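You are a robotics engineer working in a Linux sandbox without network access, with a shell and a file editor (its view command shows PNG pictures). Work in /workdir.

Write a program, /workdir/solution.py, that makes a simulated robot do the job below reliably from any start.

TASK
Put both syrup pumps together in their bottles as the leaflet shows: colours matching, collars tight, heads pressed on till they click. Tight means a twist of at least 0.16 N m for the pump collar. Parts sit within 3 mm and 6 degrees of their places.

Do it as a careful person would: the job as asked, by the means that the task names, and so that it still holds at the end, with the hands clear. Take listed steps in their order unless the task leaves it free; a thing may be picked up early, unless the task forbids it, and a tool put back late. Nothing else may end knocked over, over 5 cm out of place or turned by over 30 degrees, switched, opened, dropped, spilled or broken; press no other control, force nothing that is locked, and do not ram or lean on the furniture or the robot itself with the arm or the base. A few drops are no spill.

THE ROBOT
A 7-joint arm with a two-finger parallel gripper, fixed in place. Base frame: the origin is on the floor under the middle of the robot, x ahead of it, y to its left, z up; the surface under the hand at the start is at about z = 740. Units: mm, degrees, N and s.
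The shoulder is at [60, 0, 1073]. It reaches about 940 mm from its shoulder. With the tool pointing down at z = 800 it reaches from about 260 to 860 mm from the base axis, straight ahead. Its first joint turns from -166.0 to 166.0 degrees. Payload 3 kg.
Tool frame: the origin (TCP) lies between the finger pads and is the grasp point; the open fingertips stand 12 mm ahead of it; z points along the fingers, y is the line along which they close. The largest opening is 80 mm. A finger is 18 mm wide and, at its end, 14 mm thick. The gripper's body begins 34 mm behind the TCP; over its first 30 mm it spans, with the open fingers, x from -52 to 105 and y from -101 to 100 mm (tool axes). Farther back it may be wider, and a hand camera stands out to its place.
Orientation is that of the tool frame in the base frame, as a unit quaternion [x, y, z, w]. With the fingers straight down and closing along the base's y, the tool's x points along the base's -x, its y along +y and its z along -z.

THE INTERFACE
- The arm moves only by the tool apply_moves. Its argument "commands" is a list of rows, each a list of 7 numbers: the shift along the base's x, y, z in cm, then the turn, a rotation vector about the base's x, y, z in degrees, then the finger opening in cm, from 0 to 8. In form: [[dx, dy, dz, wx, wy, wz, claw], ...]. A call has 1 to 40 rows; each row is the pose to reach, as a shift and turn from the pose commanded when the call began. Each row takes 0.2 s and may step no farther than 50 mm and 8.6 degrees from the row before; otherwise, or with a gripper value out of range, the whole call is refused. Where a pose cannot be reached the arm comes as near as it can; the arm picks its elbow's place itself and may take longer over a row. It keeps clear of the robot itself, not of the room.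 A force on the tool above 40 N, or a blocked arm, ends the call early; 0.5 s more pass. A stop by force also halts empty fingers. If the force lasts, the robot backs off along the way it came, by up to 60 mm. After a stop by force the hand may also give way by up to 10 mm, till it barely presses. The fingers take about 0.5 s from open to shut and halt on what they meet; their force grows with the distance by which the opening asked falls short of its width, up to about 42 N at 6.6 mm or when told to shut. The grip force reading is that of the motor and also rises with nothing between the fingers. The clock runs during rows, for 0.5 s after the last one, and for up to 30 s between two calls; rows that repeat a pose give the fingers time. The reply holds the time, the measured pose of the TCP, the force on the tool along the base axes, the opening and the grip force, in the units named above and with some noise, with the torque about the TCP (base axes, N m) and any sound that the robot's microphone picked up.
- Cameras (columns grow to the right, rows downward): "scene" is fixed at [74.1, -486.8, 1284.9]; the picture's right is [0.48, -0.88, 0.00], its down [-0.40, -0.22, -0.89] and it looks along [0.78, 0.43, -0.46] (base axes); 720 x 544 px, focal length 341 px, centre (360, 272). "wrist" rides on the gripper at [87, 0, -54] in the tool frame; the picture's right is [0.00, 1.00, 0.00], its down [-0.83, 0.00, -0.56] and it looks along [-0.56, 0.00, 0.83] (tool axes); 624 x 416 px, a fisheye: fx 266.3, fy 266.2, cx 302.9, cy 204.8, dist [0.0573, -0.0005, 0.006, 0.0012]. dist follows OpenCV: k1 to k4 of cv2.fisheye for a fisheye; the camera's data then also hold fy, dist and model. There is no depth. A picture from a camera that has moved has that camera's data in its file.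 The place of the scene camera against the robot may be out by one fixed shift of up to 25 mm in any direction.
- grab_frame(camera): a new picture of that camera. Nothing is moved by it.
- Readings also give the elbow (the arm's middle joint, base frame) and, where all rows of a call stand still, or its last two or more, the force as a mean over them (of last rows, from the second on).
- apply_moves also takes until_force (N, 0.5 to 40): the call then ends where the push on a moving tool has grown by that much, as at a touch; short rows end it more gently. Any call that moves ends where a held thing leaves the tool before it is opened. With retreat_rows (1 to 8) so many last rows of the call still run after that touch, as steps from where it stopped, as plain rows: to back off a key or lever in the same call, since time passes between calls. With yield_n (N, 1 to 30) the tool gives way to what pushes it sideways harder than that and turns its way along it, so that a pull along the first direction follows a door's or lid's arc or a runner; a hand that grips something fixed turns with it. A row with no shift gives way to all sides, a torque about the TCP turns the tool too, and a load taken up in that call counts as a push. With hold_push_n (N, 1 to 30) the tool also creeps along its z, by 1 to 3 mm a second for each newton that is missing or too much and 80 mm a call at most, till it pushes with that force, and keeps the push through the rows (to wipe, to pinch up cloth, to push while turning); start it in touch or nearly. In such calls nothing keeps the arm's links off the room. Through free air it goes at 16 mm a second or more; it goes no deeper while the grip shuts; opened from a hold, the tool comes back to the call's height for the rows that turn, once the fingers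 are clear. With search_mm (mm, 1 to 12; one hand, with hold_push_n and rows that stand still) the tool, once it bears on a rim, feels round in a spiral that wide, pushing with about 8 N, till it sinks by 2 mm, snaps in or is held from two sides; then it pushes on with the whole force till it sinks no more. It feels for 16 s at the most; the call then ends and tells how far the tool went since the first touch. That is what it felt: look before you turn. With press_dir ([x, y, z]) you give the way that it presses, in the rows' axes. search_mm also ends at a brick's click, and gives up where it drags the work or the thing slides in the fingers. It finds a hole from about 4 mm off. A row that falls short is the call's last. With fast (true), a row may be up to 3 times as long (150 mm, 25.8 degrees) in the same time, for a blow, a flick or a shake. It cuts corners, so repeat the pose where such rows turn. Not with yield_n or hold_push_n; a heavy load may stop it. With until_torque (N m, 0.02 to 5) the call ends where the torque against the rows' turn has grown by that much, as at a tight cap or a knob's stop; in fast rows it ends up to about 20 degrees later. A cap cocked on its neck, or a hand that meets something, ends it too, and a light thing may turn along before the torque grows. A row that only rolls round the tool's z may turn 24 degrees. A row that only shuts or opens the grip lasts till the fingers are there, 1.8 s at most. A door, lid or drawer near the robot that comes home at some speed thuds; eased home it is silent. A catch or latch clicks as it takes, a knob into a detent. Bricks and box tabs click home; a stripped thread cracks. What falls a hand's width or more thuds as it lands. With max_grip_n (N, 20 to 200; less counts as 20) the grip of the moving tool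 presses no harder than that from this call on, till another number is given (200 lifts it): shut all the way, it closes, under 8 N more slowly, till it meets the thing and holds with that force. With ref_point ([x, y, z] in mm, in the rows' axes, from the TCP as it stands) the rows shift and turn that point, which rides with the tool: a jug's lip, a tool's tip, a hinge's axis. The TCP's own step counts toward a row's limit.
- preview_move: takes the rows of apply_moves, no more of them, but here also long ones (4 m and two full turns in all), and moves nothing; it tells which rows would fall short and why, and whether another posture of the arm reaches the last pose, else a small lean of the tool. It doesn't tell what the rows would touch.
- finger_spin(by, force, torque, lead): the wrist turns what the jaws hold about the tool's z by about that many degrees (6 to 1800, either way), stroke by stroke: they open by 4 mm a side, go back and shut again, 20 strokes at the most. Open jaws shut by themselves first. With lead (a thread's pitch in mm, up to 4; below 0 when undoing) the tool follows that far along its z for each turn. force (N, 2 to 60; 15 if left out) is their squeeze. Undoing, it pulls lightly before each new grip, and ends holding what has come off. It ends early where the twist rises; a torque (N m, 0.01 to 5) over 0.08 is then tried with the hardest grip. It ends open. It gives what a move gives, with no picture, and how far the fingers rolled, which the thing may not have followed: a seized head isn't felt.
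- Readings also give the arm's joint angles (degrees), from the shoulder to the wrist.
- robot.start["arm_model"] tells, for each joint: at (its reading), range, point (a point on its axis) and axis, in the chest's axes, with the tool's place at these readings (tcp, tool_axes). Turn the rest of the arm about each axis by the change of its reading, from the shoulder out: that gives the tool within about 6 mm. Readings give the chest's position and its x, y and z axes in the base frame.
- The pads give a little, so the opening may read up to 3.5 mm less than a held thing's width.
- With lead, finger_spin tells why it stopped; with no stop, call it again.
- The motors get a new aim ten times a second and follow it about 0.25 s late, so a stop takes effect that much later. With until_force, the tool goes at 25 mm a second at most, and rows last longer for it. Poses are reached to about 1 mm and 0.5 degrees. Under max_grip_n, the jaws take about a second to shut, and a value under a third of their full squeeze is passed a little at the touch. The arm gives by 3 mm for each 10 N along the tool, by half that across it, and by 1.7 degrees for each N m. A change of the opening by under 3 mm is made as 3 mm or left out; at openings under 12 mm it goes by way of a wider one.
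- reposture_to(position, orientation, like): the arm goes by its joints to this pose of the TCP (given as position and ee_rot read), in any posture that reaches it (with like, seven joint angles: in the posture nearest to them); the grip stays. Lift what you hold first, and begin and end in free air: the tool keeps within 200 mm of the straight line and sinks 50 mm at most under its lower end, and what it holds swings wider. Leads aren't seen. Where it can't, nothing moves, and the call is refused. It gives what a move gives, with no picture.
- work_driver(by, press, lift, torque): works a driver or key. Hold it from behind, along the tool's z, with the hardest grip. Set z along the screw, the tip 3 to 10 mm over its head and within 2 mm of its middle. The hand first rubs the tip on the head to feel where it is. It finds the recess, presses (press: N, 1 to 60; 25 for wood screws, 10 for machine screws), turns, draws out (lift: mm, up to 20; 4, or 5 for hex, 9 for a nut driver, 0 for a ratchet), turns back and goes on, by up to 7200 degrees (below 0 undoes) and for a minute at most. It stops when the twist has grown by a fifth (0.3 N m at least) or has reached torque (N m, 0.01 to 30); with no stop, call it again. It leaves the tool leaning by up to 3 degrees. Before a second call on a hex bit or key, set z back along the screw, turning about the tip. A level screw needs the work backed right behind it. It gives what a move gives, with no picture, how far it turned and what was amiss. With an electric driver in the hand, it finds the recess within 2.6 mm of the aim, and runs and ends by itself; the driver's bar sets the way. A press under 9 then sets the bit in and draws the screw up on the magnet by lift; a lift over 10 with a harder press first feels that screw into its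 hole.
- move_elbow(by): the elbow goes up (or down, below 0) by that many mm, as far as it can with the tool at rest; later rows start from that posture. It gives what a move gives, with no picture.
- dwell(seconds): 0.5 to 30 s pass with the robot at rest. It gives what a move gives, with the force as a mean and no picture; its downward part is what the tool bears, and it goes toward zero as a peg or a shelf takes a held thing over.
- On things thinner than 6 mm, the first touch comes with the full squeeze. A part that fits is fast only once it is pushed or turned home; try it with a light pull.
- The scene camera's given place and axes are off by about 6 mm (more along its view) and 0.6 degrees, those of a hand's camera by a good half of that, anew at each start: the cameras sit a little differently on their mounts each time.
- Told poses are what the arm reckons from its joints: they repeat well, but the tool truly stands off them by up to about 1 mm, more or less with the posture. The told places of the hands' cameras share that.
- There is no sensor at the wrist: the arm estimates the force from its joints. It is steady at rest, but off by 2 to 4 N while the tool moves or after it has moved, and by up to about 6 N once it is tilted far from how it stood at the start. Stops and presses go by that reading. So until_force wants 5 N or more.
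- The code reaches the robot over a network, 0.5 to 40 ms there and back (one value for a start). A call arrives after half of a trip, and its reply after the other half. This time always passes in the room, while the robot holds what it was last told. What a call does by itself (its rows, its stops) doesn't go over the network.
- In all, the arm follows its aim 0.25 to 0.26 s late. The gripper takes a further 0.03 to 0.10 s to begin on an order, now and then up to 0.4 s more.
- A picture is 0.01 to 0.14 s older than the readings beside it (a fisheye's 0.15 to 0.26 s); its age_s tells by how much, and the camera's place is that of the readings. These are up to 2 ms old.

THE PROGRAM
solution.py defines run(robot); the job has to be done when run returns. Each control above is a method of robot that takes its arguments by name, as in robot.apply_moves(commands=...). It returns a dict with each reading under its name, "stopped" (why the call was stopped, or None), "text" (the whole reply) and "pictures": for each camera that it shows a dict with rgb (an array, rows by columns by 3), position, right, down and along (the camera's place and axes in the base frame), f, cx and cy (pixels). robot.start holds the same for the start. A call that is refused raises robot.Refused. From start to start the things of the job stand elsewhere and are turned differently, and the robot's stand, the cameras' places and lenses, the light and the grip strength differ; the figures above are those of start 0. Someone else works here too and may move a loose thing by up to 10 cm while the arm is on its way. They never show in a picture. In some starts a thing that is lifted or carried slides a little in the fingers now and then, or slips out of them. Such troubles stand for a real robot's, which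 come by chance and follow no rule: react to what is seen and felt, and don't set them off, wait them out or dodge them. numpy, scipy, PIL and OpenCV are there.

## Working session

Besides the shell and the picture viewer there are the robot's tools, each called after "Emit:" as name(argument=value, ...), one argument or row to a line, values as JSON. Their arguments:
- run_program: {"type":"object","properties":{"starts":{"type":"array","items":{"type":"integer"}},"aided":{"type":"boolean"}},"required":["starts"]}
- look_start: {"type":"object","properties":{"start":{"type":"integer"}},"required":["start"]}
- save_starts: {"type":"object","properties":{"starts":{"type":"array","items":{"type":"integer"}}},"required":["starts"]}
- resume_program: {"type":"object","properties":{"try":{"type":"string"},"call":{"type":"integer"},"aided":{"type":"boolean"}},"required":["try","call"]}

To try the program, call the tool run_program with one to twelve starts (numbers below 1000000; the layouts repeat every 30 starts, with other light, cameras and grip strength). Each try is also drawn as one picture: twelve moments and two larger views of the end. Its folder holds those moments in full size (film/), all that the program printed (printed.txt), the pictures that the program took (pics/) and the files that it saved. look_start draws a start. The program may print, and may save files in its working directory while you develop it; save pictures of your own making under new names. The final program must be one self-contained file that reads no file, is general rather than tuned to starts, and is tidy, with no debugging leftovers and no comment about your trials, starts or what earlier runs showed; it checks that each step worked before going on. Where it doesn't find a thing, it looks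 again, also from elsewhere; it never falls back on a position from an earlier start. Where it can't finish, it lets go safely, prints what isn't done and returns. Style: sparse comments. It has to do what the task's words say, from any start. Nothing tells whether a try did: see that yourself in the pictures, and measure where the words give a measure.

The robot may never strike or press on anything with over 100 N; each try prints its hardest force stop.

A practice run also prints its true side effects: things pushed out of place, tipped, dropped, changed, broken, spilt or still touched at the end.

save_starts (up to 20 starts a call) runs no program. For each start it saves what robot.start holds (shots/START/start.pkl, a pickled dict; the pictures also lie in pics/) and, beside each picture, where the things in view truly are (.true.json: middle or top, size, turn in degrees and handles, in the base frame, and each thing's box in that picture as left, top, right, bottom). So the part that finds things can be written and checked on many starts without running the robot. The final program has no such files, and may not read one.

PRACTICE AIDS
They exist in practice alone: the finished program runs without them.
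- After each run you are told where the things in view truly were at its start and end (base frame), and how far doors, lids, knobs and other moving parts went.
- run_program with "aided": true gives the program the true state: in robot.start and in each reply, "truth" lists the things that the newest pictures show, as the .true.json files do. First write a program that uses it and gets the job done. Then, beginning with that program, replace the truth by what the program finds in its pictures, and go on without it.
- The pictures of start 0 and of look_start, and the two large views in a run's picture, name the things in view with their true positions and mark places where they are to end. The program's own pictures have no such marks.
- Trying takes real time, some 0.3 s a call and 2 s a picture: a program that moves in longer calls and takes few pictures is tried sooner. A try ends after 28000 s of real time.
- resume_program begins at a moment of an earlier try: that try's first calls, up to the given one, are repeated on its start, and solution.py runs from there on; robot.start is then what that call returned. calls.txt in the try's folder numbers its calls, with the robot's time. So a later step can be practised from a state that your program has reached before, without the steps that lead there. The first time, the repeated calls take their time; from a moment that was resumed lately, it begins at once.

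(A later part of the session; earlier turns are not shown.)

```bash
cd /workdir && sed -n '/^## barrel red/,$p' runs/012_start7/log.txt | grep -v "judge\|travel planned" | cut -c1-190
```

```text
## barrel red 69.1 call 39
  grasp barrel cost 15.8 lean 70.0 h -28.8 open 41.6 [ 645.7 -254.8  764.8] [ 2.2  1.2 -9.7] [8.4 4.8 2.5]
  grasp barrel cost 15.8 lean 70.0 h -28.8 open 41.6 [ 645.7 -254.8  764.8] [ 2.2  1.2 -9.7] [8.4 4.8 2.5]
  rows 6  [ 637.1 -260.3  803.3] off [ 0.  -0.5 -0.2] F [-1.2  1.3  0.1] w 41.9 t 101.0  
  view 14 real 148
  before grasp [-0.1 -0.3 -0.3] [ 0.1 -0.1  0. ] 0.84 0.62 err [-0.9 -1.1  0.2] tilt 85 yaw -63.0
  rows 2  [ 639.  -259.1  795.7] off [ 0.3 -0.  -0.1] F [-1.3  0.4  0.6] w 41.9 t 102.2  
  rows 12 {'until_force': 9} [ 645.8 -255.2  764. ] off [ 0.2 -0.1 -0.8] F [0.1 0.8 0.1] w 41.9 t 105.2  
  rows 2  [ 645.8 -255.2  764. ] off [ 0.2 -0.1 -0.6] F [0.  0.7 0.1] w 22.8 t 106.3  
  held [-27.9  -0.3  -8. ] [-9.4 -0.  -3.4] 22.8
  rows 4  [ 645.5 -254.6  833.8] off [-0.2  0.5 -0.6] F [-0.5  1.6 -0.1] w 22.8 t 107.6  
  rows 24  [645.2 -45.4 933.1] off [ 0.  -0.2  0.6] F [ 0.8  1.8 -0.2] w 22.8 t 113.3  
  posture [ -8.  32.   0.  91.   9.  84. -24.] [0.3 0.2 0.2] 114.8 None
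  rows 23  [ 559.9   82.5 1061.4] off [-0.7 -0.3 -0.5] F [ 1.  -0.7  0.1] w 22.8 t 120.0  
  posture [   9.   39.    3.   69.   -4.  136. -161.] [-0.3  0.5  0.1] 121.6 None
  rows 8  [545.  100.5 963.2] off [ 0.3 -0.9  0.1] F [-0.6 -0.1  0.2] w 22.8 t 123.7  
  view 15 real 180
  in hand [ 0.3  0.1 -0.7] [-0.1 -0.3  0.1] 0.85 err [-0.5 -0.2  0.1] tilt 0 yaw -98.0
  stack [-0.3 -0.3  0. ] 0.86 0.59
  rows 2  [544.  100.4 963.5] off [ 0.2 -0.6  0.3] F [-0.4  0.2  0.4] w 22.8 t 125.0  
  rows 15 {'until_force': 7} [543.9 100.4 896.2] off [ 0.1 -0.6  0.1] F [ 0.8 -0.3  0.1] w 22.8 t 128.5  
  rows 22 {'until_force': 7} [544.3 101.  879.4] off [ 0.5 -0.  24.3] F [1.2 0.  1.8] w 22.8 t 131.2 stopped in row 11: the force on the tool changed by as much as was asked; the commanded p
  lowered to 908.3 [1.2 0.  1.8] 22.8
  rows 2  [544.4 101.  879.4] off [0.1 0.  0. ] F [1.5 0.1 1.4] w 47.9 t 132.4  
  rows 4  [580.  112.2 893.1] off [-0.2  0.  -0.1] F [ 1.2 -0.9  0.4] w 47.9 t 133.7  
  view 16 real 194
  inspect barrel [-0.1 -0.1  0.9] [ 0.1 -0.2 -0. ] 0.70 0.33 err [-0.2 -0.3  0.9] tilt 0 yaw -98.0
## barrel green 133.7 call 57
  grasp barrel cost 13.5 lean 70.0 h -28.8 open 41.6 [ 645.7 -254.8  764.8] [ 2.2  1.2 -9.7] [8.4 4.8 2.5]
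  rows 26  [660.5 -45.2 858.1] off [-0.1 -0.  -0.6] F [0.5 0.5 0.5] w 41.9 t 140.8  
  rows 4  [664.6 -63.2 855.6] off [ 0.   0.  -0.3] F [2.  0.6 0.6] w 41.9 t 142.1  
  posture [-10.  40.   0.  91.  12.  74. -13.] [ 0.1 -0.6  0.2] 143.7 None
  rows 22  [ 636.9 -259.4  803.5] off [-0.2  0.4 -0. ] F [-0.1 -0.5  0.7] w 41.9 t 148.6  
  view 17 real 207
  before grasp [ 1.8  0.3 -0. ] [ 0.  -0.   1.8] 0.11 1.00 err [126.9 142.5  -0.5] tilt 96 yaw -38.0
TROUBLE the barrel is no longer where it was
  rows 2  [ 636.9 -259.3  803.4] off [-0.1  0.4 -0.1] F [-0.1 -0.4  0.7] w 49.8 t 150.1  
  rows 2  [ 636.7 -258.9  808.1] off [-0.3  0.7 -0.4] F [ 0.  -0.4 -1.7] w 49.8 t 151.0  
## barrel green 151.0 call 64
  rows 6  [ 661.6 -246.1  909.9] off [ 0.4 -0.3 -0.1] F [-0.5  0.3  0.1] w 49.8 t 152.8  
  view 18 real 212
  rows 13  [ 660.8 -245.7  910.3] off [-0.4  0.1  0.3] F [ 0.3 -0.4 -0.7] w 49.8 t 156.2  
  view 19 real 217
  rows 13  [ 661.3 -245.5  910.1] off [0.1 0.3 0.1] F [ 0.6  0.5 -0.1] w 49.8 t 159.7  
  view 20 real 221
  rows 13  [ 661.7 -245.4  909.9] off [ 0.5  0.4 -0.1] F [ 0.5  1.  -1. ] w 49.8 t 163.1  
  view 21 real 225
  rows 6  [ 543.1 -409.4  840.6] off [-0.3  0.  -0.7] F [-0.1 -0.3 -0.3] w 49.8 t 172.6  
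  view 22 real 240
  rows 12  [ 516.4 -404.7  841.4] off [ 0.1 -0.1  0.1] F [ 1.7  0.  -0.2] w 49.8 t 175.9  
  view 23 real 244
  rows 11  [566.6 -71.1 863.9] off [-0.2  0.3 -0.3] F [0.  0.5 0.6] w 49.8 t 180.3  
  view 24 real 250
  rows 14  [614.4 -47.3 870.9] off [-0.3  0.3 -0.3] F [-0.6 -0.7  0.6] w 49.8 t 184.1  
  view 25 real 256
  rows 11  [ 525.6 -393.2  847.8] off [-0.5 -0.3  0.2] F [-0.2  0.4  0.1] w 49.8 t 189.0  
  view 26 real 263
  rows 12  [ 504.8 -393.1  845.9] off [0.1 0.1 0.8] F [ 0.4  1.2 -0.9] w 49.8 t 192.3  
  view 27 real 268
found barrel [ 543.8 -376.9  763. ] [-6.1 -7.8 -1. ] 1.03 err [ 7.8 11.1  2. ] tilt 96 yaw -38.0
  grasp barrel cost 11.2 lean 65.0 h -25.6 open 41.6 [ 530.3 -394.1  766.1] [ 3.2  4.1 -8.6] [5.3 6.7 5.2]
  rows 23  [ 518.3 -410.3  800.8] off [0.7 0.  0.5] F [ 0.7 -1.1 -1. ] w 41.9 t 199.0  
  view 28 real 277
  before grasp [-1.8 -3.3 -0. ] [ 0.1 -0.  -0. ] 0.64 1.00 err [6.  7.8 2. ] tilt 96 yaw -38.0
  rows 2  [ 518.  -410.7  793.5] off [-0.3 -0.3  0. ] F [ 1.5 -0.3  1. ] w 41.9 t 200.2  
  rows 12 {'until_force': 9} [ 528.6 -397.1  765.9] off [ 0.1  0.3 -0.2] F [ 0.8 -0.2  0. ] w 41.9 t 203.2  
  rows 2  [ 528.6 -397.2  766. ] off [ 0.1  0.1 -0. ] F [0.9 0.  0.1] w 22.4 t 204.3  
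  held [-25.6   0.1  -6.1] [-9.1  0.  -4.2] 22.4
  rows 4  [ 528.  -396.9  835.6] off [-0.5  0.4 -0.4] F [-0.1 -0.2 -0.7] w 22.4 t 205.6  
  rows 27  [589.4 -96.1 994. ] off [0.2 0.2 0.4] F [ 2.8 -0.2 -0.9] w 22.4 t 211.8  
  rows 9  [579.9 -23.1 966. ] off [-0.3 -0.4 -0.1] F [ 4.1 -1.4 -1. ] w 22.4 t 214.2  
  view 29 real 303
  in hand [ 0.7  0.1 -0.2] [-0.2  0.3  0.2] 0.58 err [ -0.6  -1.7 -10.7] tilt 0 yaw -175.0
  stack [-0.1  0.8  0. ] 0.80 0.62
  rows 2  [579.9 -21.6 965.7] off [-0.4 -0.3 -0.3] F [ 4.5 -0.6 -1.3] w 22.4 t 215.5  
  rows 15 {'until_force': 7} [580.7 -20.8 899.1] off [ 0.4  0.5 -0.5] F [ 3.8 -0.2 -0.6] w 22.4 t 219.1  
  rows 23 {'until_force': 7} [580.1 -21.2 879.6] off [-0.2  0.1 24. ] F [ 3.5 -0.6  0.7] w 22.4 t 222.1 stopped in row 13: the force on the tool changed by as much as was asked; the commande
  lowered to 905.0 [ 3.5 -0.6  0.7] 22.4
  rows 2  [580.1 -21.2 879.5] off [ 0.   0.  -0.1] F [ 4.  -0.6 -0.1] w 48.2 t 223.2  
  rows 4  [581.6 -58.1 896. ] off [-0.2 -0.5 -0. ] F [ 2.9  0.4 -1. ] w 48.2 t 224.6  
  view 30 real 318
  inspect barrel [0.5 0.1 0.3] [-0.2 -0.   0. ] 0.78 0.35 err [-0.5 -0.5  0.3] tilt 0 yaw -165.0
## spring red 224.6 call 99
  grasp spring cost 0.4 lean 0.0 h 27.0 open 33.4 [ 619.5 -348.5  776. ] [  0.   0. -10.] [ 8.7 -5.   0. ]
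  grasp spring cost 2.2 lean 0.0 h 27.0 open 33.4 [ 462.7 -239.6  776. ] [  0.   0. -10.] [-9.8  1.7  0. ]
  rows 16  [ 620.2 -348.7  816.4] off [ 0.7 -0.2  0.4] F [ 0.2 -0.1  0.3] w 33.3 t 229.4  
  view 31 real 324
  before grasp [-0.4  0.   0. ] [0. 0. 0.] 0.91 1.00 err [-0.9 -0.5  0. ] tilt 0 yaw 79.0
  rows 2  [ 619.2 -348.6  808. ] off [ 0.1 -0.1  0. ] F [ 0.7 -0.2 -0.4] w 33.3 t 230.7  
  rows 12 {'until_force': 9} [ 619.3 -348.3  775.8] off [ 0.2  0.2 -0.2] F [ 1.1  1.5 -0.2] w 33.3 t 233.6  
  rows 2  [ 619.3 -348.2  775.8] off [ 0.1  0.2 -0.2] F [ 0.8  0.8 -0.2] w 14.5 t 234.7  
  held [-0.2  0.1 26.8] [  0.    0.1 -10. ] 14.5
  rows 4  [ 618.9 -347.8  845.8] off [-0.3  0.6 -0.1] F [-0.2  0.  -0.8] w 14.5 t 236.0  
  rows 15  [542.8 101.  922.6] off [-0.1  0.2 -0.2] F [ 0.1  0.1 -0.6] w 14.5 t 239.7  
  view 32 real 339
  in hand [ 0.5 -0.   0.5] [0.  0.2 0. ] 0.34 err [ 0.2  0.2 -1.7] tilt 0 yaw 126.0
  SLID? [ 6.2  0.  13.6] [-0.   2.9  0. ] 0.47 err [  5.    1.6 -14.8] tilt 0 yaw 126.0
  stack [-0.3 -0.2  0. ] 0.73 0.51
  rows 2  [542.8 100.8 936.2] off [-0.  -0.  -0.3] F [-0.3  0.5 -0.8] w 14.5 t 241.3  
  rows 2  [538.7  98.7 937.1] off [ 0.1 -0.6  0.6] F [ 0.4  0.5 -0.2] w 14.5 t 242.2  
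  rows 4 {'until_force': 7} [539.1  99.3 925.6] off [ 0.5  0.  -0.1] F [ 0.1 -0.6  0.1] w 14.5 t 243.5  
  rows 22 {'until_force': 7} [538.7  99.3 906.4] off [ 0.1  0.  21.7] F [0.  0.6 0.7] w 14.5 t 246.3 stopped in row 12: the force on the tool changed by as much as was asked; the commanded p
  lowered to 865.7 [0.  0.6 0.7] 14.5
  rows 2  [538.7  99.3 906.4] off [0. 0. 0.] F [0.  0.6 0.8] w 31.4 t 247.4  
  rows 4  [540.4  99.7 946.1] off [-0.3  0.  -0.2] F [-0.1  1.6 -0.7] w 31.4 t 248.8  
  view 33 real 353
  inspect spring [0. 0. 0.] [0. 0. 0.] 0.00 0.00 err [ -6.2  -3.2 -34. ] tilt 77 yaw 109.0
  inspect spring [0. 0. 6.] [0. 0. 0.] 0.00 0.00 
  inspect spring [-0.1  0.1 13.4] [-0.1 -0.1 -0. ] 0.21 0.32 
  inspect spring [-0.2  0.1 22.4] [-0.1 -0.1  0. ] 0.30 0.46 
  inspect spring [-0.1  0.1 28. ] [-0.  -0.1 -0. ] 0.30 0.56 
  inspect spring [ 0.1  0.1 32.6] [-0.  0.  0.] 0.23 0.65 
  inspect spring [-0.   0.1 42.8] [-0.1 -0.  -0. ] 0.25 1.00 
## spring green 248.8 call 114
  grasp spring cost 2.3 lean 0.0 h 27.0 open 33.4 [ 462.7 -239.6  776. ] [  0.   0. -10.] [-9.8  1.7  0. ]
  rows 23  [ 494.8 -186.1  946.2] off [ 0.3 -0.2  0.1] F [ 0.5  0.1 -1.2] w 34.3 t 254.9  
  rows 9  [ 462.3 -239.1  815.5] off [-0.4  0.5 -0.5] F [-0.4  0.5  0.5] w 34.3 t 257.2  
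  view 34 real 361
  before grasp [-0.5  0.5 -0. ] [0. 0. 0.] 0.80 1.00 err [-0.8 -0.1 -0. ] tilt 0 yaw -31.0
  rows 2  [ 462.5 -239.   808.1] off [0.3 0.1 0.1] F [-0.2  0.8  0.8] w 34.3 t 258.4  
  rows 12 {'until_force': 9} [ 462.4 -239.2  776. ] off [ 0.2 -0.1  0. ] F [-0.7  0.7  0. ] w 34.3 t 261.3  
  rows 2  [ 462.4 -239.2  776. ] off [ 0.2 -0.1  0. ] F [-0.7  0.8  0.1] w 14.9 t 262.4  
  held [ 0.1  0.  27. ] [  0.   0. -10.] 14.9
  rows 4  [ 461.9 -239.   845.8] off [-0.4  0.1 -0.2] F [0.1 0.8 0.1] w 14.9 t 263.8  
  rows 10  [579.9 -17.4 923.1] off [-0.3  0.1  0.1] F [ 0.6  1.4 -0.1] w 14.9 t 266.5  
  view 35 real 374
  in hand [ 0.4 -0.   0.5] [ 0.   0.1 -0. ] 0.41 err [-1.7 -0.5 -0.4] tilt 0 yaw -13.0
  SLID? [ 0.4 -0.   0.5] [ 0.   0.1 -0. ] 0.41 err [-1.7 -0.5 -0.4] tilt 0 yaw -13.0
  stack [0.7 0.5 0. ] 0.76 0.59
  rows 2  [581.4 -16.4 923. ] off [ 0.1  0.6 -0.1] F [ 0.6  1.1 -0.3] w 14.9 t 268.4  
  rows 4 {'until_force': 7} [581.1 -16.7 912.2] off [-0.2  0.3 -0.3] F [ 0.3  0.9 -0.6] w 14.9 t 269.7  
  rows 15 {'until_force': 7} [581.5 -16.8 892.5] off [0.2 0.2 8. ] F [-1.7  1.   1.5] w 14.9 t 272.8 stopped in row 13: the force on the tool changed by as much as was asked; the commanded p
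  lowered to 865.0 [-1.7  1.   1.5] 14.9
  rows 2  [581.5 -17.3 892.5] off [ 0.  -0.5  0. ] F [-0.9  1.  -0.5] w 31.7 t 273.9  
  rows 4  [581.2 -17.2 932.1] off [-0.4 -0.  -0.4] F [-0.7  0.4 -0.5] w 31.7 t 275.2  
  view 36 real 386
  inspect spring [0. 0. 0.] [0. 0. 0.] 0.00 0.00 err [-2.  -1.5  0. ] tilt 0 yaw -13.0
  inspect spring [0. 0. 6.] [0. 0. 0.] 0.00 0.00 
  inspect spring [ 0.1 -0.1 17. ] [0.  0.1 0. ] 0.39 0.37 
  inspect spring [-0.1 -0.1 17.7] [ 0. -0.  0.] 0.42 0.39 
  inspect spring [ 0.  -0.1 26. ] [0.1 0.  0. ] 0.14 0.53 
  inspect spring [ 0.  -0.2 34. ] [0.1 0.  0. ] 0.10 0.67 
  inspect spring [ 0.  -0.2 42. ] [0.1 0.  0. ] 0.07 1.00 
  MEND
  rows 2  [581.1 -17.3 932. ] off [-0.4 -0.1 -0.4] F [-0.7  0.4 -0.4] w 39.9 t 277.6  
  rows 2  [581.6 -17.4 937.3] off [ 0.2 -0.2  0. ] F [-0.4  0.5 -0.1] w 39.9 t 278.5  
  rows 3  [581.6 -17.4 987. ] off [ 0.2 -0.1 -0.3] F [-0.4  0.  -0.5] w 39.9 t 279.6  
```

```bash
cd /workdir && grep -v "judge\|  rows\|  view" runs/012_start0/log.txt | cut -c1-170 | head -120
```

```text
  travel planned [ 35. -33.   0. 140.   0.  88.   0.] got [ 42. -33.  -6. 140.  -2.  88.   3.] gap [317.3]
  travel planned [  0. -33.   0. 140.   0.  88.   0.] got [ 26. -36. -21. 140.  -9.  89.  11.] gap [314.]
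  travel planned [-25. -33.   0. 140.   0.  88.  -0.] got [ 12. -39. -30. 140. -14.  91.  17.] gap [254.4]
  posture [-26. -33.   0. 140.   0.  88.  -0.] [-0.3  0.3 -0.2] 8.6 None
  travel planned [-35. -33.   0. 140.   0.  88.   0.] got [-30. -33.  -4. 140.  -2.  88.   2.] gap [247.1]
stand 0.8 [654.9  64.9] 336.0
  travel planned [-24.  20.   0.  85.   0.  90.   0.] got [-23.  20.  -1.  85.   0.  90.  -0.] gap [322.9]
  travel planned [ 6. 20.  0. 85.  0. 90.  0.] got [-4. 20. 12. 85. -4. 90.  2.] gap [396.5]
  travel planned [36. 20.  0. 85.  0. 90.  0.] got [14. 22. 27. 85. -9. 90.  6.] gap [396.6]
slab blue 0.8 [610.7 335.8] 0.0
slab wood 0.8 [ 625.7 -254.2] 0.0
board [np.float32(0.22), np.float32(0.14), np.float32(0.52), np.float32(0.11)]
leaflet 0.5
  travel planned [  6.  19.   0. 117.   0.  44.  95.] got [  5.  19.   0. 117.  -0.  44.  95.] gap [143.5]
  travel planned [  6.  15.   0. 116.   0.  49.  10.] got [ -4.  15.  11. 116.  -4.  49.  13.] gap [182.6]
  travel planned [  6.  19.   0. 117.   0.  44. -75.] got [-16.  20.  23. 117. -11.  45. -67.] gap [142.2]
  travel planned [   6.   17.   -0.  117.   -0.   47. -120.] got [ -23.   19.   30.  116.  -13.   48. -112.] gap [163.5]
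  posture [   4.   17.    2.  117.   -1.   46. -120.] [0.2 0.1 0.1] 42.6 None
  travel planned [   6.   15.    0.  116.    0.   49. -160.] got [  -1.   15.    7.  116.   -2.   49. -158.] gap [181.5]
mount [-58.2  -8.2  31.3  -2.5   1.    2.4] (np.float32(0.8364324), np.float64(0.9971890372445558))
  travel planned [ -25.   25.   -0.  111.    0.   44. -160.] got [ -18.   25.   -7.  111.    4.   44. -163.] gap [173.6]
  travel planned [-25.  25.   0. 111.   0.  44. -75.] got [ -5.  26. -21. 111.  13.  45. -83.] gap [174.1]
  travel planned [-25.  25.   0. 111.   0.  44. -18.] got [  3.  28. -30. 111.  19.  46. -30.] gap [174.6]
  posture [-24.  25.  -1. 111.   0.  44. -18.] [ 0.1 -0.4  0.3] 56.7 None
  travel planned [-25.  25.   0. 111.   0.  44.  10.] got [-20.  25.  -6. 112.   3.  44.   8.] gap [173.2]
  travel planned [-25.  25.   0. 111.   0.  44.  95.] got [ -6.  26. -20. 111.  12.  45.  87.] gap [174.1]
board [np.float32(0.77)]
found red head [538.9 380.1 756. ] [ 0.  0. 10.] 1.50 err [-1.1  0.4  0. ] tilt 0 yaw 90.0
found green head [539.4 280.6 756. ] [ 0.  0. 10.] 1.55 err [-0.6  0.9  0. ] tilt 0 yaw 90.0
found collar [669.4 280.3 760.5] [ 0.  0. 10.] 1.65 err [-0.6  0.3  0.5] tilt 0 yaw 90.0
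found collar [669.4 380.5 760.5] [ 0.  0. 10.] 1.65 err [-0.6  0.5  0.5] tilt 0 yaw 90.0
found barrel [ 580.1 -287.8  760.3] [-5.9  8.   1. ] 1.56 err [-0.9  0.2 -0.7] tilt 85 yaw -145.0
found barrel [ 580.1 -287.8  760.3] [-5.9  8.   1. ] 1.56 err [-0.9  0.2 -0.7] tilt 85 yaw -145.0
found red plunger [ 685.9 -159.9  773.8] [ 0.  0. 10.] 1.78 err [-1.1  0.1 -0.2] tilt 0 yaw 178.0
found green plunger [ 764.7 -261.7  773.8] [ 0.  0. 10.] 1.76 err [-1.3  0.3 -0.2] tilt 0 yaw -46.0
found spring [ 631.3 -247.   764. ] [ 0.  0. 10.] 1.61 err [-0.7  0.   0. ] tilt 0 yaw -24.0
  travel planned [-29.  19.  -0. 132.  -5.  27.  56.] got [-13.  20. -15. 132.   6.  27.  48.] gap [90.1]
  travel planned [-26.  20.   0. 134.   2.  26. -67.] got [-25.  20.  -1. 134.   2.  26. -68.] gap [77.6]
found spring [ 521.2 -228.   764. ] [ 0.  0. 10.] 1.49 err [-0.8  0.   0. ] tilt 0 yaw 158.0
## barrel red 98.7 call 39
  grasp barrel cost 22.1 lean 85.0 h -14.1 open 31.6 [ 389.4 -250.7  762.3] [-3.1 -0.2 -9.5] [ 1.3 -9.9 -0.2]
  MOVE [ 593.  -305.5  766.1] 7.0 [ 392.4 -304.5  757.4]
  travel planned [-34.  53.   0.  75.  10.  81.  16.] got [-26.  54. -12.  75.  19.  82.  12.] gap [77.3]
  before grasp [ 0.7  0.1 -0.1] [0.1 0.1 0.2] 0.83 0.63 err [-0.2  0.3 -0.8] tilt 85 yaw -145.0
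  held [59.  -0.1 35.6] [9.1 0.  4.2] 5.9
TROUBLE no free way for the arm
  travel planned [-33.  49.   0.  82.  11.  79.  16.] got [-24.  49. -12.  82.  19.  80.  11.] gap [85.6]
  travel planned [-26.  22.  -0. 117. -15.  43.  82.] got [  4.  25. -31. 117.   4.  41.  70.] gap [161.6]
  posture [-25.  22.  -1. 117. -14.  43.  82.] [-0.2 -0.5 -0.1] 132.6 None
  travel planned [-26.  26.  -0. 120. -20.  32.  91.] got [-22.  26.  -4. 121. -18.  31.  89.] gap [103.5]
  travel planned [-29.  23.   0. 127.   6.  18. -14.] got [-48.  24.  18. 126. -13.  18.  -0.] gap [114.2]
## barrel red 137.3 call 56
  grasp barrel cost 22.5 lean 85.0 h -14.1 open 31.6 [ 389.4 -250.7  762.3] [-3.1 -0.2 -9.5] [ 1.3 -9.9 -0.2]
  MOVE [ 593.  -305.5  766.1] 7.0 [ 392.4 -304.5  757.4]
  travel planned [-34.  53.   0.  75.  10.  81.  16.] got [-43.  54.  13.  75.   0.  81.  22.] gap [77.]
  before grasp [ 1.4  1.6 -0.1] [ 0.   0.  -0.2] 0.87 1.00 err [-0.6  0.7  0.2] tilt 85 yaw -145.0
  held [58.2  0.7 36.2] [9.  0.  4.3] 5.9
TROUBLE no free way for the arm
  travel planned [-33.  48.   0.  82.  11.  78.  16.] got [-44.  49.  14.  83.   1.  77.  22.] gap [85.9]
  travel planned [-28.  27.  -0. 117.  -2.  35.  93.] got [-28.  27.  -0. 117.  -2.  36.  94.] gap [108.]
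  travel planned [-29.  23.  -0. 126.  -8.  18.  18.] got [-40.  23.  10. 126. -19.  19.  26.] gap [116.3]
found barrel [ 581.4 -286.   760.5] [-5.7  8.1  0.9] 1.47 err [-0.6  1.   0.5] tilt 85 yaw -145.0
## barrel red 169.6 call 71
  grasp barrel cost 23.7 lean -85.0 h -20.1 open 31.6 [ 413.  -270.1  762.2] [-1.8  2.5 -9.5] [8.  6.  0.1]
  MOVE [ 594.1 -303.9  766. ] 7.0 [ 372.2 -295.3  757.3]
  travel planned [-34.  53.   0.  76.  11.  80.  17.] got [-44.  54.  14.  77.  -0.  79.  22.] gap [78.3]
  before grasp [ 0.2 -0.  -0. ] [0.1 0.1 0.1] 0.84 1.00 err [-0.4  1.   0.5] tilt 85 yaw -145.0
  held [59.2  0.3 35.7] [ 9.1 -0.   4.2] 5.9
  travel planned [-49.  16.   0. 145.  65.  33.  36.] got [-60.  17.  12. 145.  62.  31.  38.] gap [14.4]
  travel planned [ -44.   14.    0.  140.   11.   35. -153.] got [ -63.   15.   19.  140.    3.   35. -148.] gap [56.6]
  travel planned [ -41.   15.   -0.  138.   -0.   38. -180.] got [ -62.   16.   21.  138.  -10.   38. -174.] gap [66.4]
found barrel [ 390.2 -282.   751.2] [8.2 5.6 1. ] 1.64 err [-0.8  1.   0.2] tilt 85 yaw 124.0
  grasp barrel cost 21.5 lean 90.0 h -12.7 open 41.6 [ 407.8 -268.9  757.7] [-1.1  0.9 -9.9] [ 0.8 -9.9 -1. ]
  MOVE [ 355.8 -305.8  757.2] 7.0 [ 413.4 -344.4  757.5]
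  travel planned [-57.  19.   0. 143.  66.  40.  28.] got [-64.  20.   6. 143.  64.  38.  29.] gap [49.8]
  before grasp [ 0.2 -0.1 -0. ] [ 0.  -0.   0.4] 0.92 1.00 err [-0.6  0.8  0.1] tilt 85 yaw 124.0
  held [71.   0.1 52.8] [8.6 0.  5. ] 5.7
  travel planned [-51.  32.   0. 115.  21.  65.  20.] got [-56.  32.   6. 115.  18.  64.  22.] gap [70.3]
  travel planned [-41.  16.  -0. 137.  -0.  37.  -1.] got [-48.  16.   7. 137.  -4.  36.   2.] gap [70.3]
  travel planned [ -45.   14.    0.  141.   22.   29. -124.] got [ -78.   17.   31.  142.    4.   27. -111.] gap [54.4]
found barrel [ 410.7 -301.8  750.7] [-0.7  9.9  1.1] 1.71 err [-0.3  1.2 -0.3] tilt 85 yaw -177.0
  grasp barrel cost 22.1 lean 90.0 h -12.6 open 41.6 [ 408.7 -268.   757.8] [-1.1  1.  -9.9] [ 0.7 -9.9 -1.1]
  travel planned [ -43.   15.    0.  141.   18.   29. -126.] got [ -76.   18.   30.  141.   -0.   28. -113.] gap [50.5]
  posture [ -44.   15.    0.  141.   18.   30. -126.] [-0.1 -0.3  0.1] 252.5 None
  travel planned [ -38.   19.    0.  141.    1.   29. -133.] got [ -38.   18.    0.  141.    1.   29. -133.] gap [29.9]
  before grasp [-0.3 -0.6  0.1] [-0.  -0.  -0.3] 0.76 0.94 err [-0.5  0.7 -0.3] tilt 85 yaw -177.0
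  held [-12.6   0.8   3.9] [-10.  -0.  -0.] 21.8
  travel planned [ -15.   19.    0.  131.   91.   89. -150.] got [ -26.   19.   12.  131.   89.   86. -150.] gap [68.]
  in hand [ 0.   0.  -0.4] [-0.   0.6  0.1] 0.90 err [-0.9  1.1 -0.3] tilt 1 yaw 149.0
  stack [0. 0. 0.] 0.00 0.00
  lowered to 916.2 [ 4.  -0.8  0.6] 21.8
  inspect barrel [ 0.4 -0.   0.2] [-0.  0. -0.] 0.61 0.28 err [-1.   0.3  0.2] tilt 0 yaw -176.0
## barrel green 274.2 call 119
  travel planned [ -41.    1.    0.  144.    0.   34. -160.] got [ -32.    1.   -9.  144.    0.   35. -160.] gap [75.6]
  travel planned [-41.   1.   0. 144.   0.  34. -75.] got [-30.   2. -11. 144.   0.  35. -76.] gap [75.8]
  travel planned [-41.   1.   0. 144.   0.  34.  10.] got [-28.   1. -13. 144.   0.  34.  10.] gap [74.7]
  travel planned [-41.   1.   0. 144.   0.  34.  95.] got [-26.   1. -14. 144.   0.  34.  95.] gap [74.7]
found barrel [ 548.3 -367.1  760.4] [8.9 4.4 0.8] 1.62 err [-0.7  0.9 -0.6] tilt 85 yaw 116.0
  grasp barrel cost 10.9 lean 55.0 h 19.0 open 41.6 [ 607.3 -338.1  766. ] [-4.5 -2.2 -8.6] [-7.8 -3.8  5. ]
  travel planned [-24.  51.  -0.  81. -24.  70. -38.] got [-29.  51.   7.  81. -30.  72. -35.] gap [76.1]
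  before grasp [-0.3 -0.4  0.1] [ 0.  -0.1  0.2] 0.94 0.97 err [-1.   0.5 -0.5] tilt 85 yaw 116.0
  held [15.9 -0.  10.8] [-8.2 -0.  -5.8] 22.2
  travel planned [-16.  25.   0.  92.  26.  79. -84.] got [-43.  29.  33.  92.  11.  76. -76.] gap [231.]
  posture [-17.  25.   1.  92.  25.  79. -84.] [-0.3  0.3 -0.2] 312.9 None
  travel planned [ -10.   25.    0.  101.   58.   73. -122.] got [ -20.   25.   12.  102.   54.   70. -120.] gap [189.9]
  in hand [ 0.1 -0.1 -0.2] [ 0.4 -0.4 -0.6] 0.92 err [-0.7  0.6 -0.8] tilt 1 yaw 169.0
  stack [0. 0. 0.] 0.00 0.00
  lowered to 865.8 [ 2.4 -0.2  3.4] 22.2
  inspect barrel [ 0.3 -0.1 -0.2] [ 0. -0. -0.] 0.87 0.45 err [-0.5  1.1 -0.2] tilt 0 yaw 170.0
## spring red 329.5 call 143
  grasp spring cost 1.6 lean 0.0 h 29.0 open 33.4 [ 631.3 -247.   778. ] [  0.   0. -10.] [ 1.7 -9.8  0. ]
  travel planned [ -23.   34.   -0.  111.   -0.   35. -123.] got [ -13.   34.  -10.  111.   10.   36. -130.] gap [100.6]
  before grasp [-0.1 -0.5  0. ] [0. 0. 0.] 0.74 1.00 err [-0.8 -0.5  0. ] tilt 0 yaw -24.0
  held [-0.5 -0.1 29. ] [  0.   0. -10.] 14.7
  travel planned [   9.   10.   -0.  129.   -0.   41. -115.] got [   7.   10.    1.  129.   -1.   41. -115.] gap [129.3]
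  in hand [0.6 0.2 0.2] [-0.2  0.2 -0. ] 0.64 err [-0.1 -0.6 -0.3] tilt 0 yaw 0.0
  stack [ 0.5 -0.7  0. ] 0.73 0.60
  lowered to 862.6 [ 0.5 -1.1  2.2] 14.7
  inspect spring [0. 0. 0.] [0. 0. 0.] 0.00 0.00 err [-1.3  0.4  0. ] tilt 0 yaw 0.0
  inspect spring [0. 0. 6.] [0. 0. 0.] 0.00 0.00 
```

```bash
cd /workdir && ls dev runs && wc -l dev/*.py
```

```text
dev:
a_base.py
b_things.py
c_arm.py
col1.py
d_view.py
d_wfind.py
e1.py
e2.py
e3.py
e_plan.py
f_job.py
ft.py
g1.py
g2.py
g3.py
g3b.py
g4.py
g5.py
g6.py
hand.py
lay.py
lay2.py
lay3.py
lib0.py
m1.py
m2.py
m3.py
meas.py
meas1.py
meas2.py
meas3.py
mk.sh
off.py
par.pkl
par3.pkl
sh.py
sh2.py
show.py
t1.py
t2.py
t3.py
t4.py
t5.py
t_kin.py
t_plan.py
x.sh
y.sh
z_log.py

runs:
003_start8
004_start8
005_start16
006_start8
007_start8
008_start8
009_start8
010_start0
010_start17
010_start7
011_start0
012_start0
012_start7
    82 dev/a_base.py
   153 dev/b_things.py
   310 dev/c_arm.py
    47 dev/col1.py
   204 dev/d_view.py
   237 dev/d_wfind.py
     8 dev/e1.py
    33 dev/e2.py
    10 dev/e3.py
   186 dev/e_plan.py
   463 dev/f_job.py
    15 dev/ft.py
    27 dev/g1.py
     8 dev/g2.py
    61 dev/g3.py
    61 dev/g3b.py
    16 dev/g4.py
     7 dev/g5.py
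    17 dev/g6.py
    20 dev/hand.py
    16 dev/lay.py
     8 dev/lay2.py
    16 dev/lay3.py
    35 dev/lib0.py
    45 dev/m1.py
    48 dev/m2.py
    54 dev/m3.py
    73 dev/meas.py
    13 dev/meas1.py
    19 dev/meas2.py
    16 dev/meas3.py
    28 dev/off.py
     9 dev/sh.py
     7 dev/sh2.py
    10 dev/show.py
    17 dev/t1.py
    26 dev/t2.py
    26 dev/t3.py
    17 dev/t4.py
    37 dev/t5.py
     9 dev/t_kin.py
     7 dev/t_plan.py
    33 dev/z_log.py
  2534 total
```

```bash
cd /workdir && cat dev/a_base.py dev/b_things.py
```

```text
"""Assembles two syrup pumps: barrels, springs, plungers, collars, heads."""
import contextlib
import itertools
import time

import cv2
import numpy as np
from scipy import ndimage
from scipy.spatial import KDTree
from scipy.spatial.transform import Rotation

TABLE, BOARD, TRAY, NECK = 740.0, 749.0, 744.0, 866.0
UP = np.array([0.0, 0.0, 1.0])
DOWN = np.diag([-1.0, 1.0, -1.0])
CAMERA = np.array([86.6, 0.0, -53.6])


class Trouble(Exception):
    """A step did not work out."""


class Unreachable(Trouble):
    """The arm has no way there."""


class Moved(Trouble):
    """The large things are not where they were seen."""


class Dropped(Trouble):
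    """A part has left the fingers."""


class Lost(Trouble):
    """Looking again has not helped."""


def norm(v):
    return np.linalg.norm(v, axis=-1)


def unit(v):
    return v / (norm(v)[..., None] + 1e-12)


def turn(vector):
    return Rotation.from_rotvec(vector, degrees=True).as_matrix()


def turn_of(matrix):
    return Rotation.from_matrix(matrix).as_rotvec(degrees=True)


def about_y(angle):
    return turn(np.multiply.outer(angle, [0.0, 1.0, 0.0]))


def about_z(angle):
    return turn(np.multiply.outer(angle, UP))


def heading(v):
    return np.degrees(np.arctan2(v[..., 1], v[..., 0]))


def level(angle):
    a = np.radians(angle)
    return np.stack([np.cos(a), np.sin(a), 0 * a], -1)


def angle_between(a, b):
    return np.degrees(np.arccos(np.clip((unit(a) * unit(b)).sum(-1), -1, 1)))


def wrap(angle):
    return (angle + 180) % 360 - 180


def grid(*axes):
    return [a.ravel() for a in np.meshgrid(*axes, indexing="ij")]


# ---------------------------------------------------------------- things

class Shape:
    """A stack of cylinders (radius, bottom, top); sides and rims (radius, height) show as edges."""

    def __init__(self, sides, rims, fill=(), spout=None):
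        self.sides, self.rims, self.spout = sides, rims, spout
        self.solid = np.array([*sides, *fill], float)
        self.radius, self.low, self.high = self.solid[:, 0].max(), self.solid[:, 1].min(), self.solid[:, 2].max()
        step = 4 if self.radius < 25 else 9
        rings = [(r, h) for r, a, b in self.solid for h in np.linspace(a, b, int((b - a) / step) + 2)]
        rings += [(r, self.high) for r in np.arange(1, self.solid[self.solid[:, 2].argmax(), 0], step)]
        self.skin = np.vstack([r * level(np.linspace(0, 360, int(6.3 * r / step) + 2)[1:]) + h * UP for r, h in rings])
        if spout is not None:
            self.skin = np.vstack([self.skin] + [spout + d for d in SPOUT_RADIUS * np.vstack([np.eye(3), -np.eye(3)])])

    def blocks(self, eye, points, margin, beyond=1.0):
        """Which sight lines meet the shape; they end at the points, or that many times as far."""
        radius, low, high = self.solid.T
        (x, y, z), (dx, dy, dz) = (np.moveaxis(v[..., None], -2, 0) for v in (eye, points - eye + 1e-9))
        a, b = (low - margin - z) / dz, (high + margin - z) / dz
        first, last = np.maximum(np.minimum(a, b), 0), np.minimum(np.maximum(a, b), beyond)
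        t = np.clip(-(x * dx + y * dy) / (dx * dx + dy * dy), first, last)
        hit = ((first < last) & (np.hypot(x + t * dx, y + t * dy) < radius + margin)).any(-1)
        if self.spout is not None:
            sight, beads = (points - eye)[..., None, :], self.spout - eye[..., None, :]
            t = np.minimum((sight * beads).sum(-1) / (sight * sight).sum(-1), beyond)
            hit |= (norm(beads - t[..., None] * sight) < SPOUT_RADIUS + margin).any(-1)
        return hit

    def contour(self, eyes, step):
        """Per eye: edge points, their normals, which of them show, and which lie on the outline."""
        eyes = eyes[:, None]
        r, h, sign = np.array([(r, h, sign) for r, low, high in self.sides for sign in (-1, 1)
                               for h in np.linspace(low + 1, high - 1, int((high - low) / step) + 1)]).T
        cosine = r / np.maximum(norm(eyes[..., :2]), 1e-6)
        normals = [level(heading(eyes) + sign * np.degrees(np.arccos(np.minimum(cosine, 1))))]
        points = [r[:, None] * normals[0] + h[:, None] * UP]
        for r, h in self.rims:
            a = np.linspace(0, 360, int(6.3 * r / step) + 3)[1:]
            points.append(r * level(a) + h * UP + 0 * eyes)
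            normals.append(unit(np.cross(level(a + 90), points[-1] - eyes)))
        for sign in (-1, 1) if self.spout is not None else ():
            normals.append(sign * unit(np.cross(np.gradient(self.spout, axis=0), self.spout - eyes)))
            points.append(self.spout + SPOUT_RADIUS * normals[-1])
        points, normals = np.hstack(points), np.hstack(normals)
        ahead, behind = (self.blocks(eyes, points + side * normals, 0, 9) for side in (0.9, -0.9))
        shown = ~self.blocks(eyes, points, -0.25)
        shown[:, :cosine.shape[1]] &= cosine < 1
        return points, np.where(ahead[..., None], -normals, normals), shown, shown & (ahead != behind)


SPOUT_RADIUS = 4.0
SPOUT = np.array([(x, 0, np.interp(x, (34, 44), (17, 13))) for x in np.arange(19, 44.1, 2.5)])
SHAPES = {
    "barrel": Shape([(3.5, -108, -54), (11.8, -45, 0), (11.8, 3, 14)],
                    [(3.5, -108), (16, 0), (16, 3), (11.8, 14), (9.3, 14)], [(16, 0, 3), (7.5, -51, -45)]),
    "spring": Shape([(7.7, 0, 30)], [(7.7, 0), (7.7, 30)]),
    "plunger": Shape([(8.2, 0, 14), (5.5, 14, 49.5)], [(8.2, 0), (8.2, 14), (5.5, 49.5)]),
    "collar": Shape([(21.5, 0, 33)], [(21.5, 0), (21.5, 33), (6.2, 33)]),
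    "head": Shape([(13, 0, 13), (17, 13, 24)], [(13, 0), (17, 13), (17, 24)], spout=SPOUT),
    "bottle": Shape([(44.3, -112, -48), (17, -21, 0)], [(17, 0), (13, 0)],
                    [(44.3, -122, -112), (40, -48, -36), (30, -36, -27)]),
    "tube": Shape([(15.5, 0, 75)], [(15.5, 0), (15.5, 75), (12, 75)]),
    "cup": Shape([(11.5, 0, 12)], [(11.5, 0), (11.5, 12), (8.3, 12)]),
    "socket": Shape([(11.8, 0, 17)], [(11.8, 0), (11.8, 17), (8.7, 17)]),
}


class Thing:
    """A part with its pose; its z is its axis, and a head's spout points along its x."""

    def __init__(self, kind, pos, rot=None, colour=None):
        self.kind, self.colour, self.shape = kind, colour, SHAPES[kind]
        self.pos = np.array(pos, float)
        self.rot = np.eye(3) if rot is None else np.array(rot, float)

    def __str__(self):
        return f"{self.colour} {self.kind}" if self.colour else self.kind

    @property
    def axis(self):
        return self.rot[:, 2]

    @property
    def middle(self):
        return self.at((self.shape.low + self.shape.high) / 2)

    def at(self, height):
        return self.pos + np.multiply.outer(height, self.axis)

    def moved(self, pos=None, rot=None):
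        return Thing(self.kind, self.pos if pos is None else pos, self.rot if rot is None else rot, self.colour)

    def carried(self, shift, rot, pivot=0.0):
        """The thing turned about a pivot and then shifted."""
        return self.moved(rot @ (self.pos - pivot) + pivot + shift, rot @ self.rot)

    def flipped(self):
        return self.carried(0, turn(180 * self.rot[:, 0]), self.middle)

    def skin(self):
        return self.shape.skin @ self.rot.T + self.pos

    def blocks(self, eye, points, margin, beyond=1.0):
        return self.shape.blocks((eye - self.pos) @ self.rot, (points - self.pos) @ self.rot, margin, beyond)


class Slab:
    """A flat rectangle on the table."""

    def __init__(self, centre, yaw, size, top):
        self.centre, self.yaw, self.top = np.array([centre[0], centre[1], 0.0]), yaw, top
        self.half = np.array(size) / 2

    def outside(self, points):
        return (np.abs(((points - self.centre) @ about_z(self.yaw))[..., :2]) - self.half).max(-1)

    def at(self, x, y, z):
        return np.stack(np.broadcast_arrays(x, y, z), -1) @ about_z(self.yaw).T + self.centre

    def rim(self, step):
        corners = self.half * [(1, 1), (-1, 1), (-1, -1), (1, -1), (1, 1)]
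        x, y = np.concatenate([np.linspace(a, b, int(norm(b - a) / step) + 1)
                               for a, b in zip(corners, corners[1:])]).T
        return self.at(x, y, self.top)


def holders(board):
    """The tubes and sockets that are fixed on the drying board."""
    return [Thing(kind, board.at(x, y, BOARD)) for kind, x in (("tube", 80), ("cup", -5), ("socket", -90))
            for y in (-50, 50)]


def bottles_at(centre, yaw):
    """The two bottles of the stand; the yaw leads from the red to the green one."""
    return [Thing("bottle", np.array([*centre[:2], NECK]) + side * level(yaw), about_z(yaw - 90), colour)
            for side, colour in ((-62, "red"), (62, "green"))]


def stand_pose(bottles):
    return (bottles[0].pos + bottles[1].pos)[:2] / 2, heading(bottles[1].pos - bottles[0].pos)


def leaflet_skin(slab):
    """Points on the easel; the slab's x points the way that the leaflet faces."""
    t, y = grid(np.linspace(0, 1, 28), np.linspace(-214, 214, 36))
    face = slab.at(100 - 158 * t, y, TABLE + 270 * t)
    x, y, z = grid(np.linspace(-100, 100, 12), [-214, -110, 0, 110, 214], np.linspace(0, 270, 16))
    under = z < (100 - x) * 270 / 158
    return np.concatenate([face, slab.at(x[under], y[under], TABLE + z[under])])
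```

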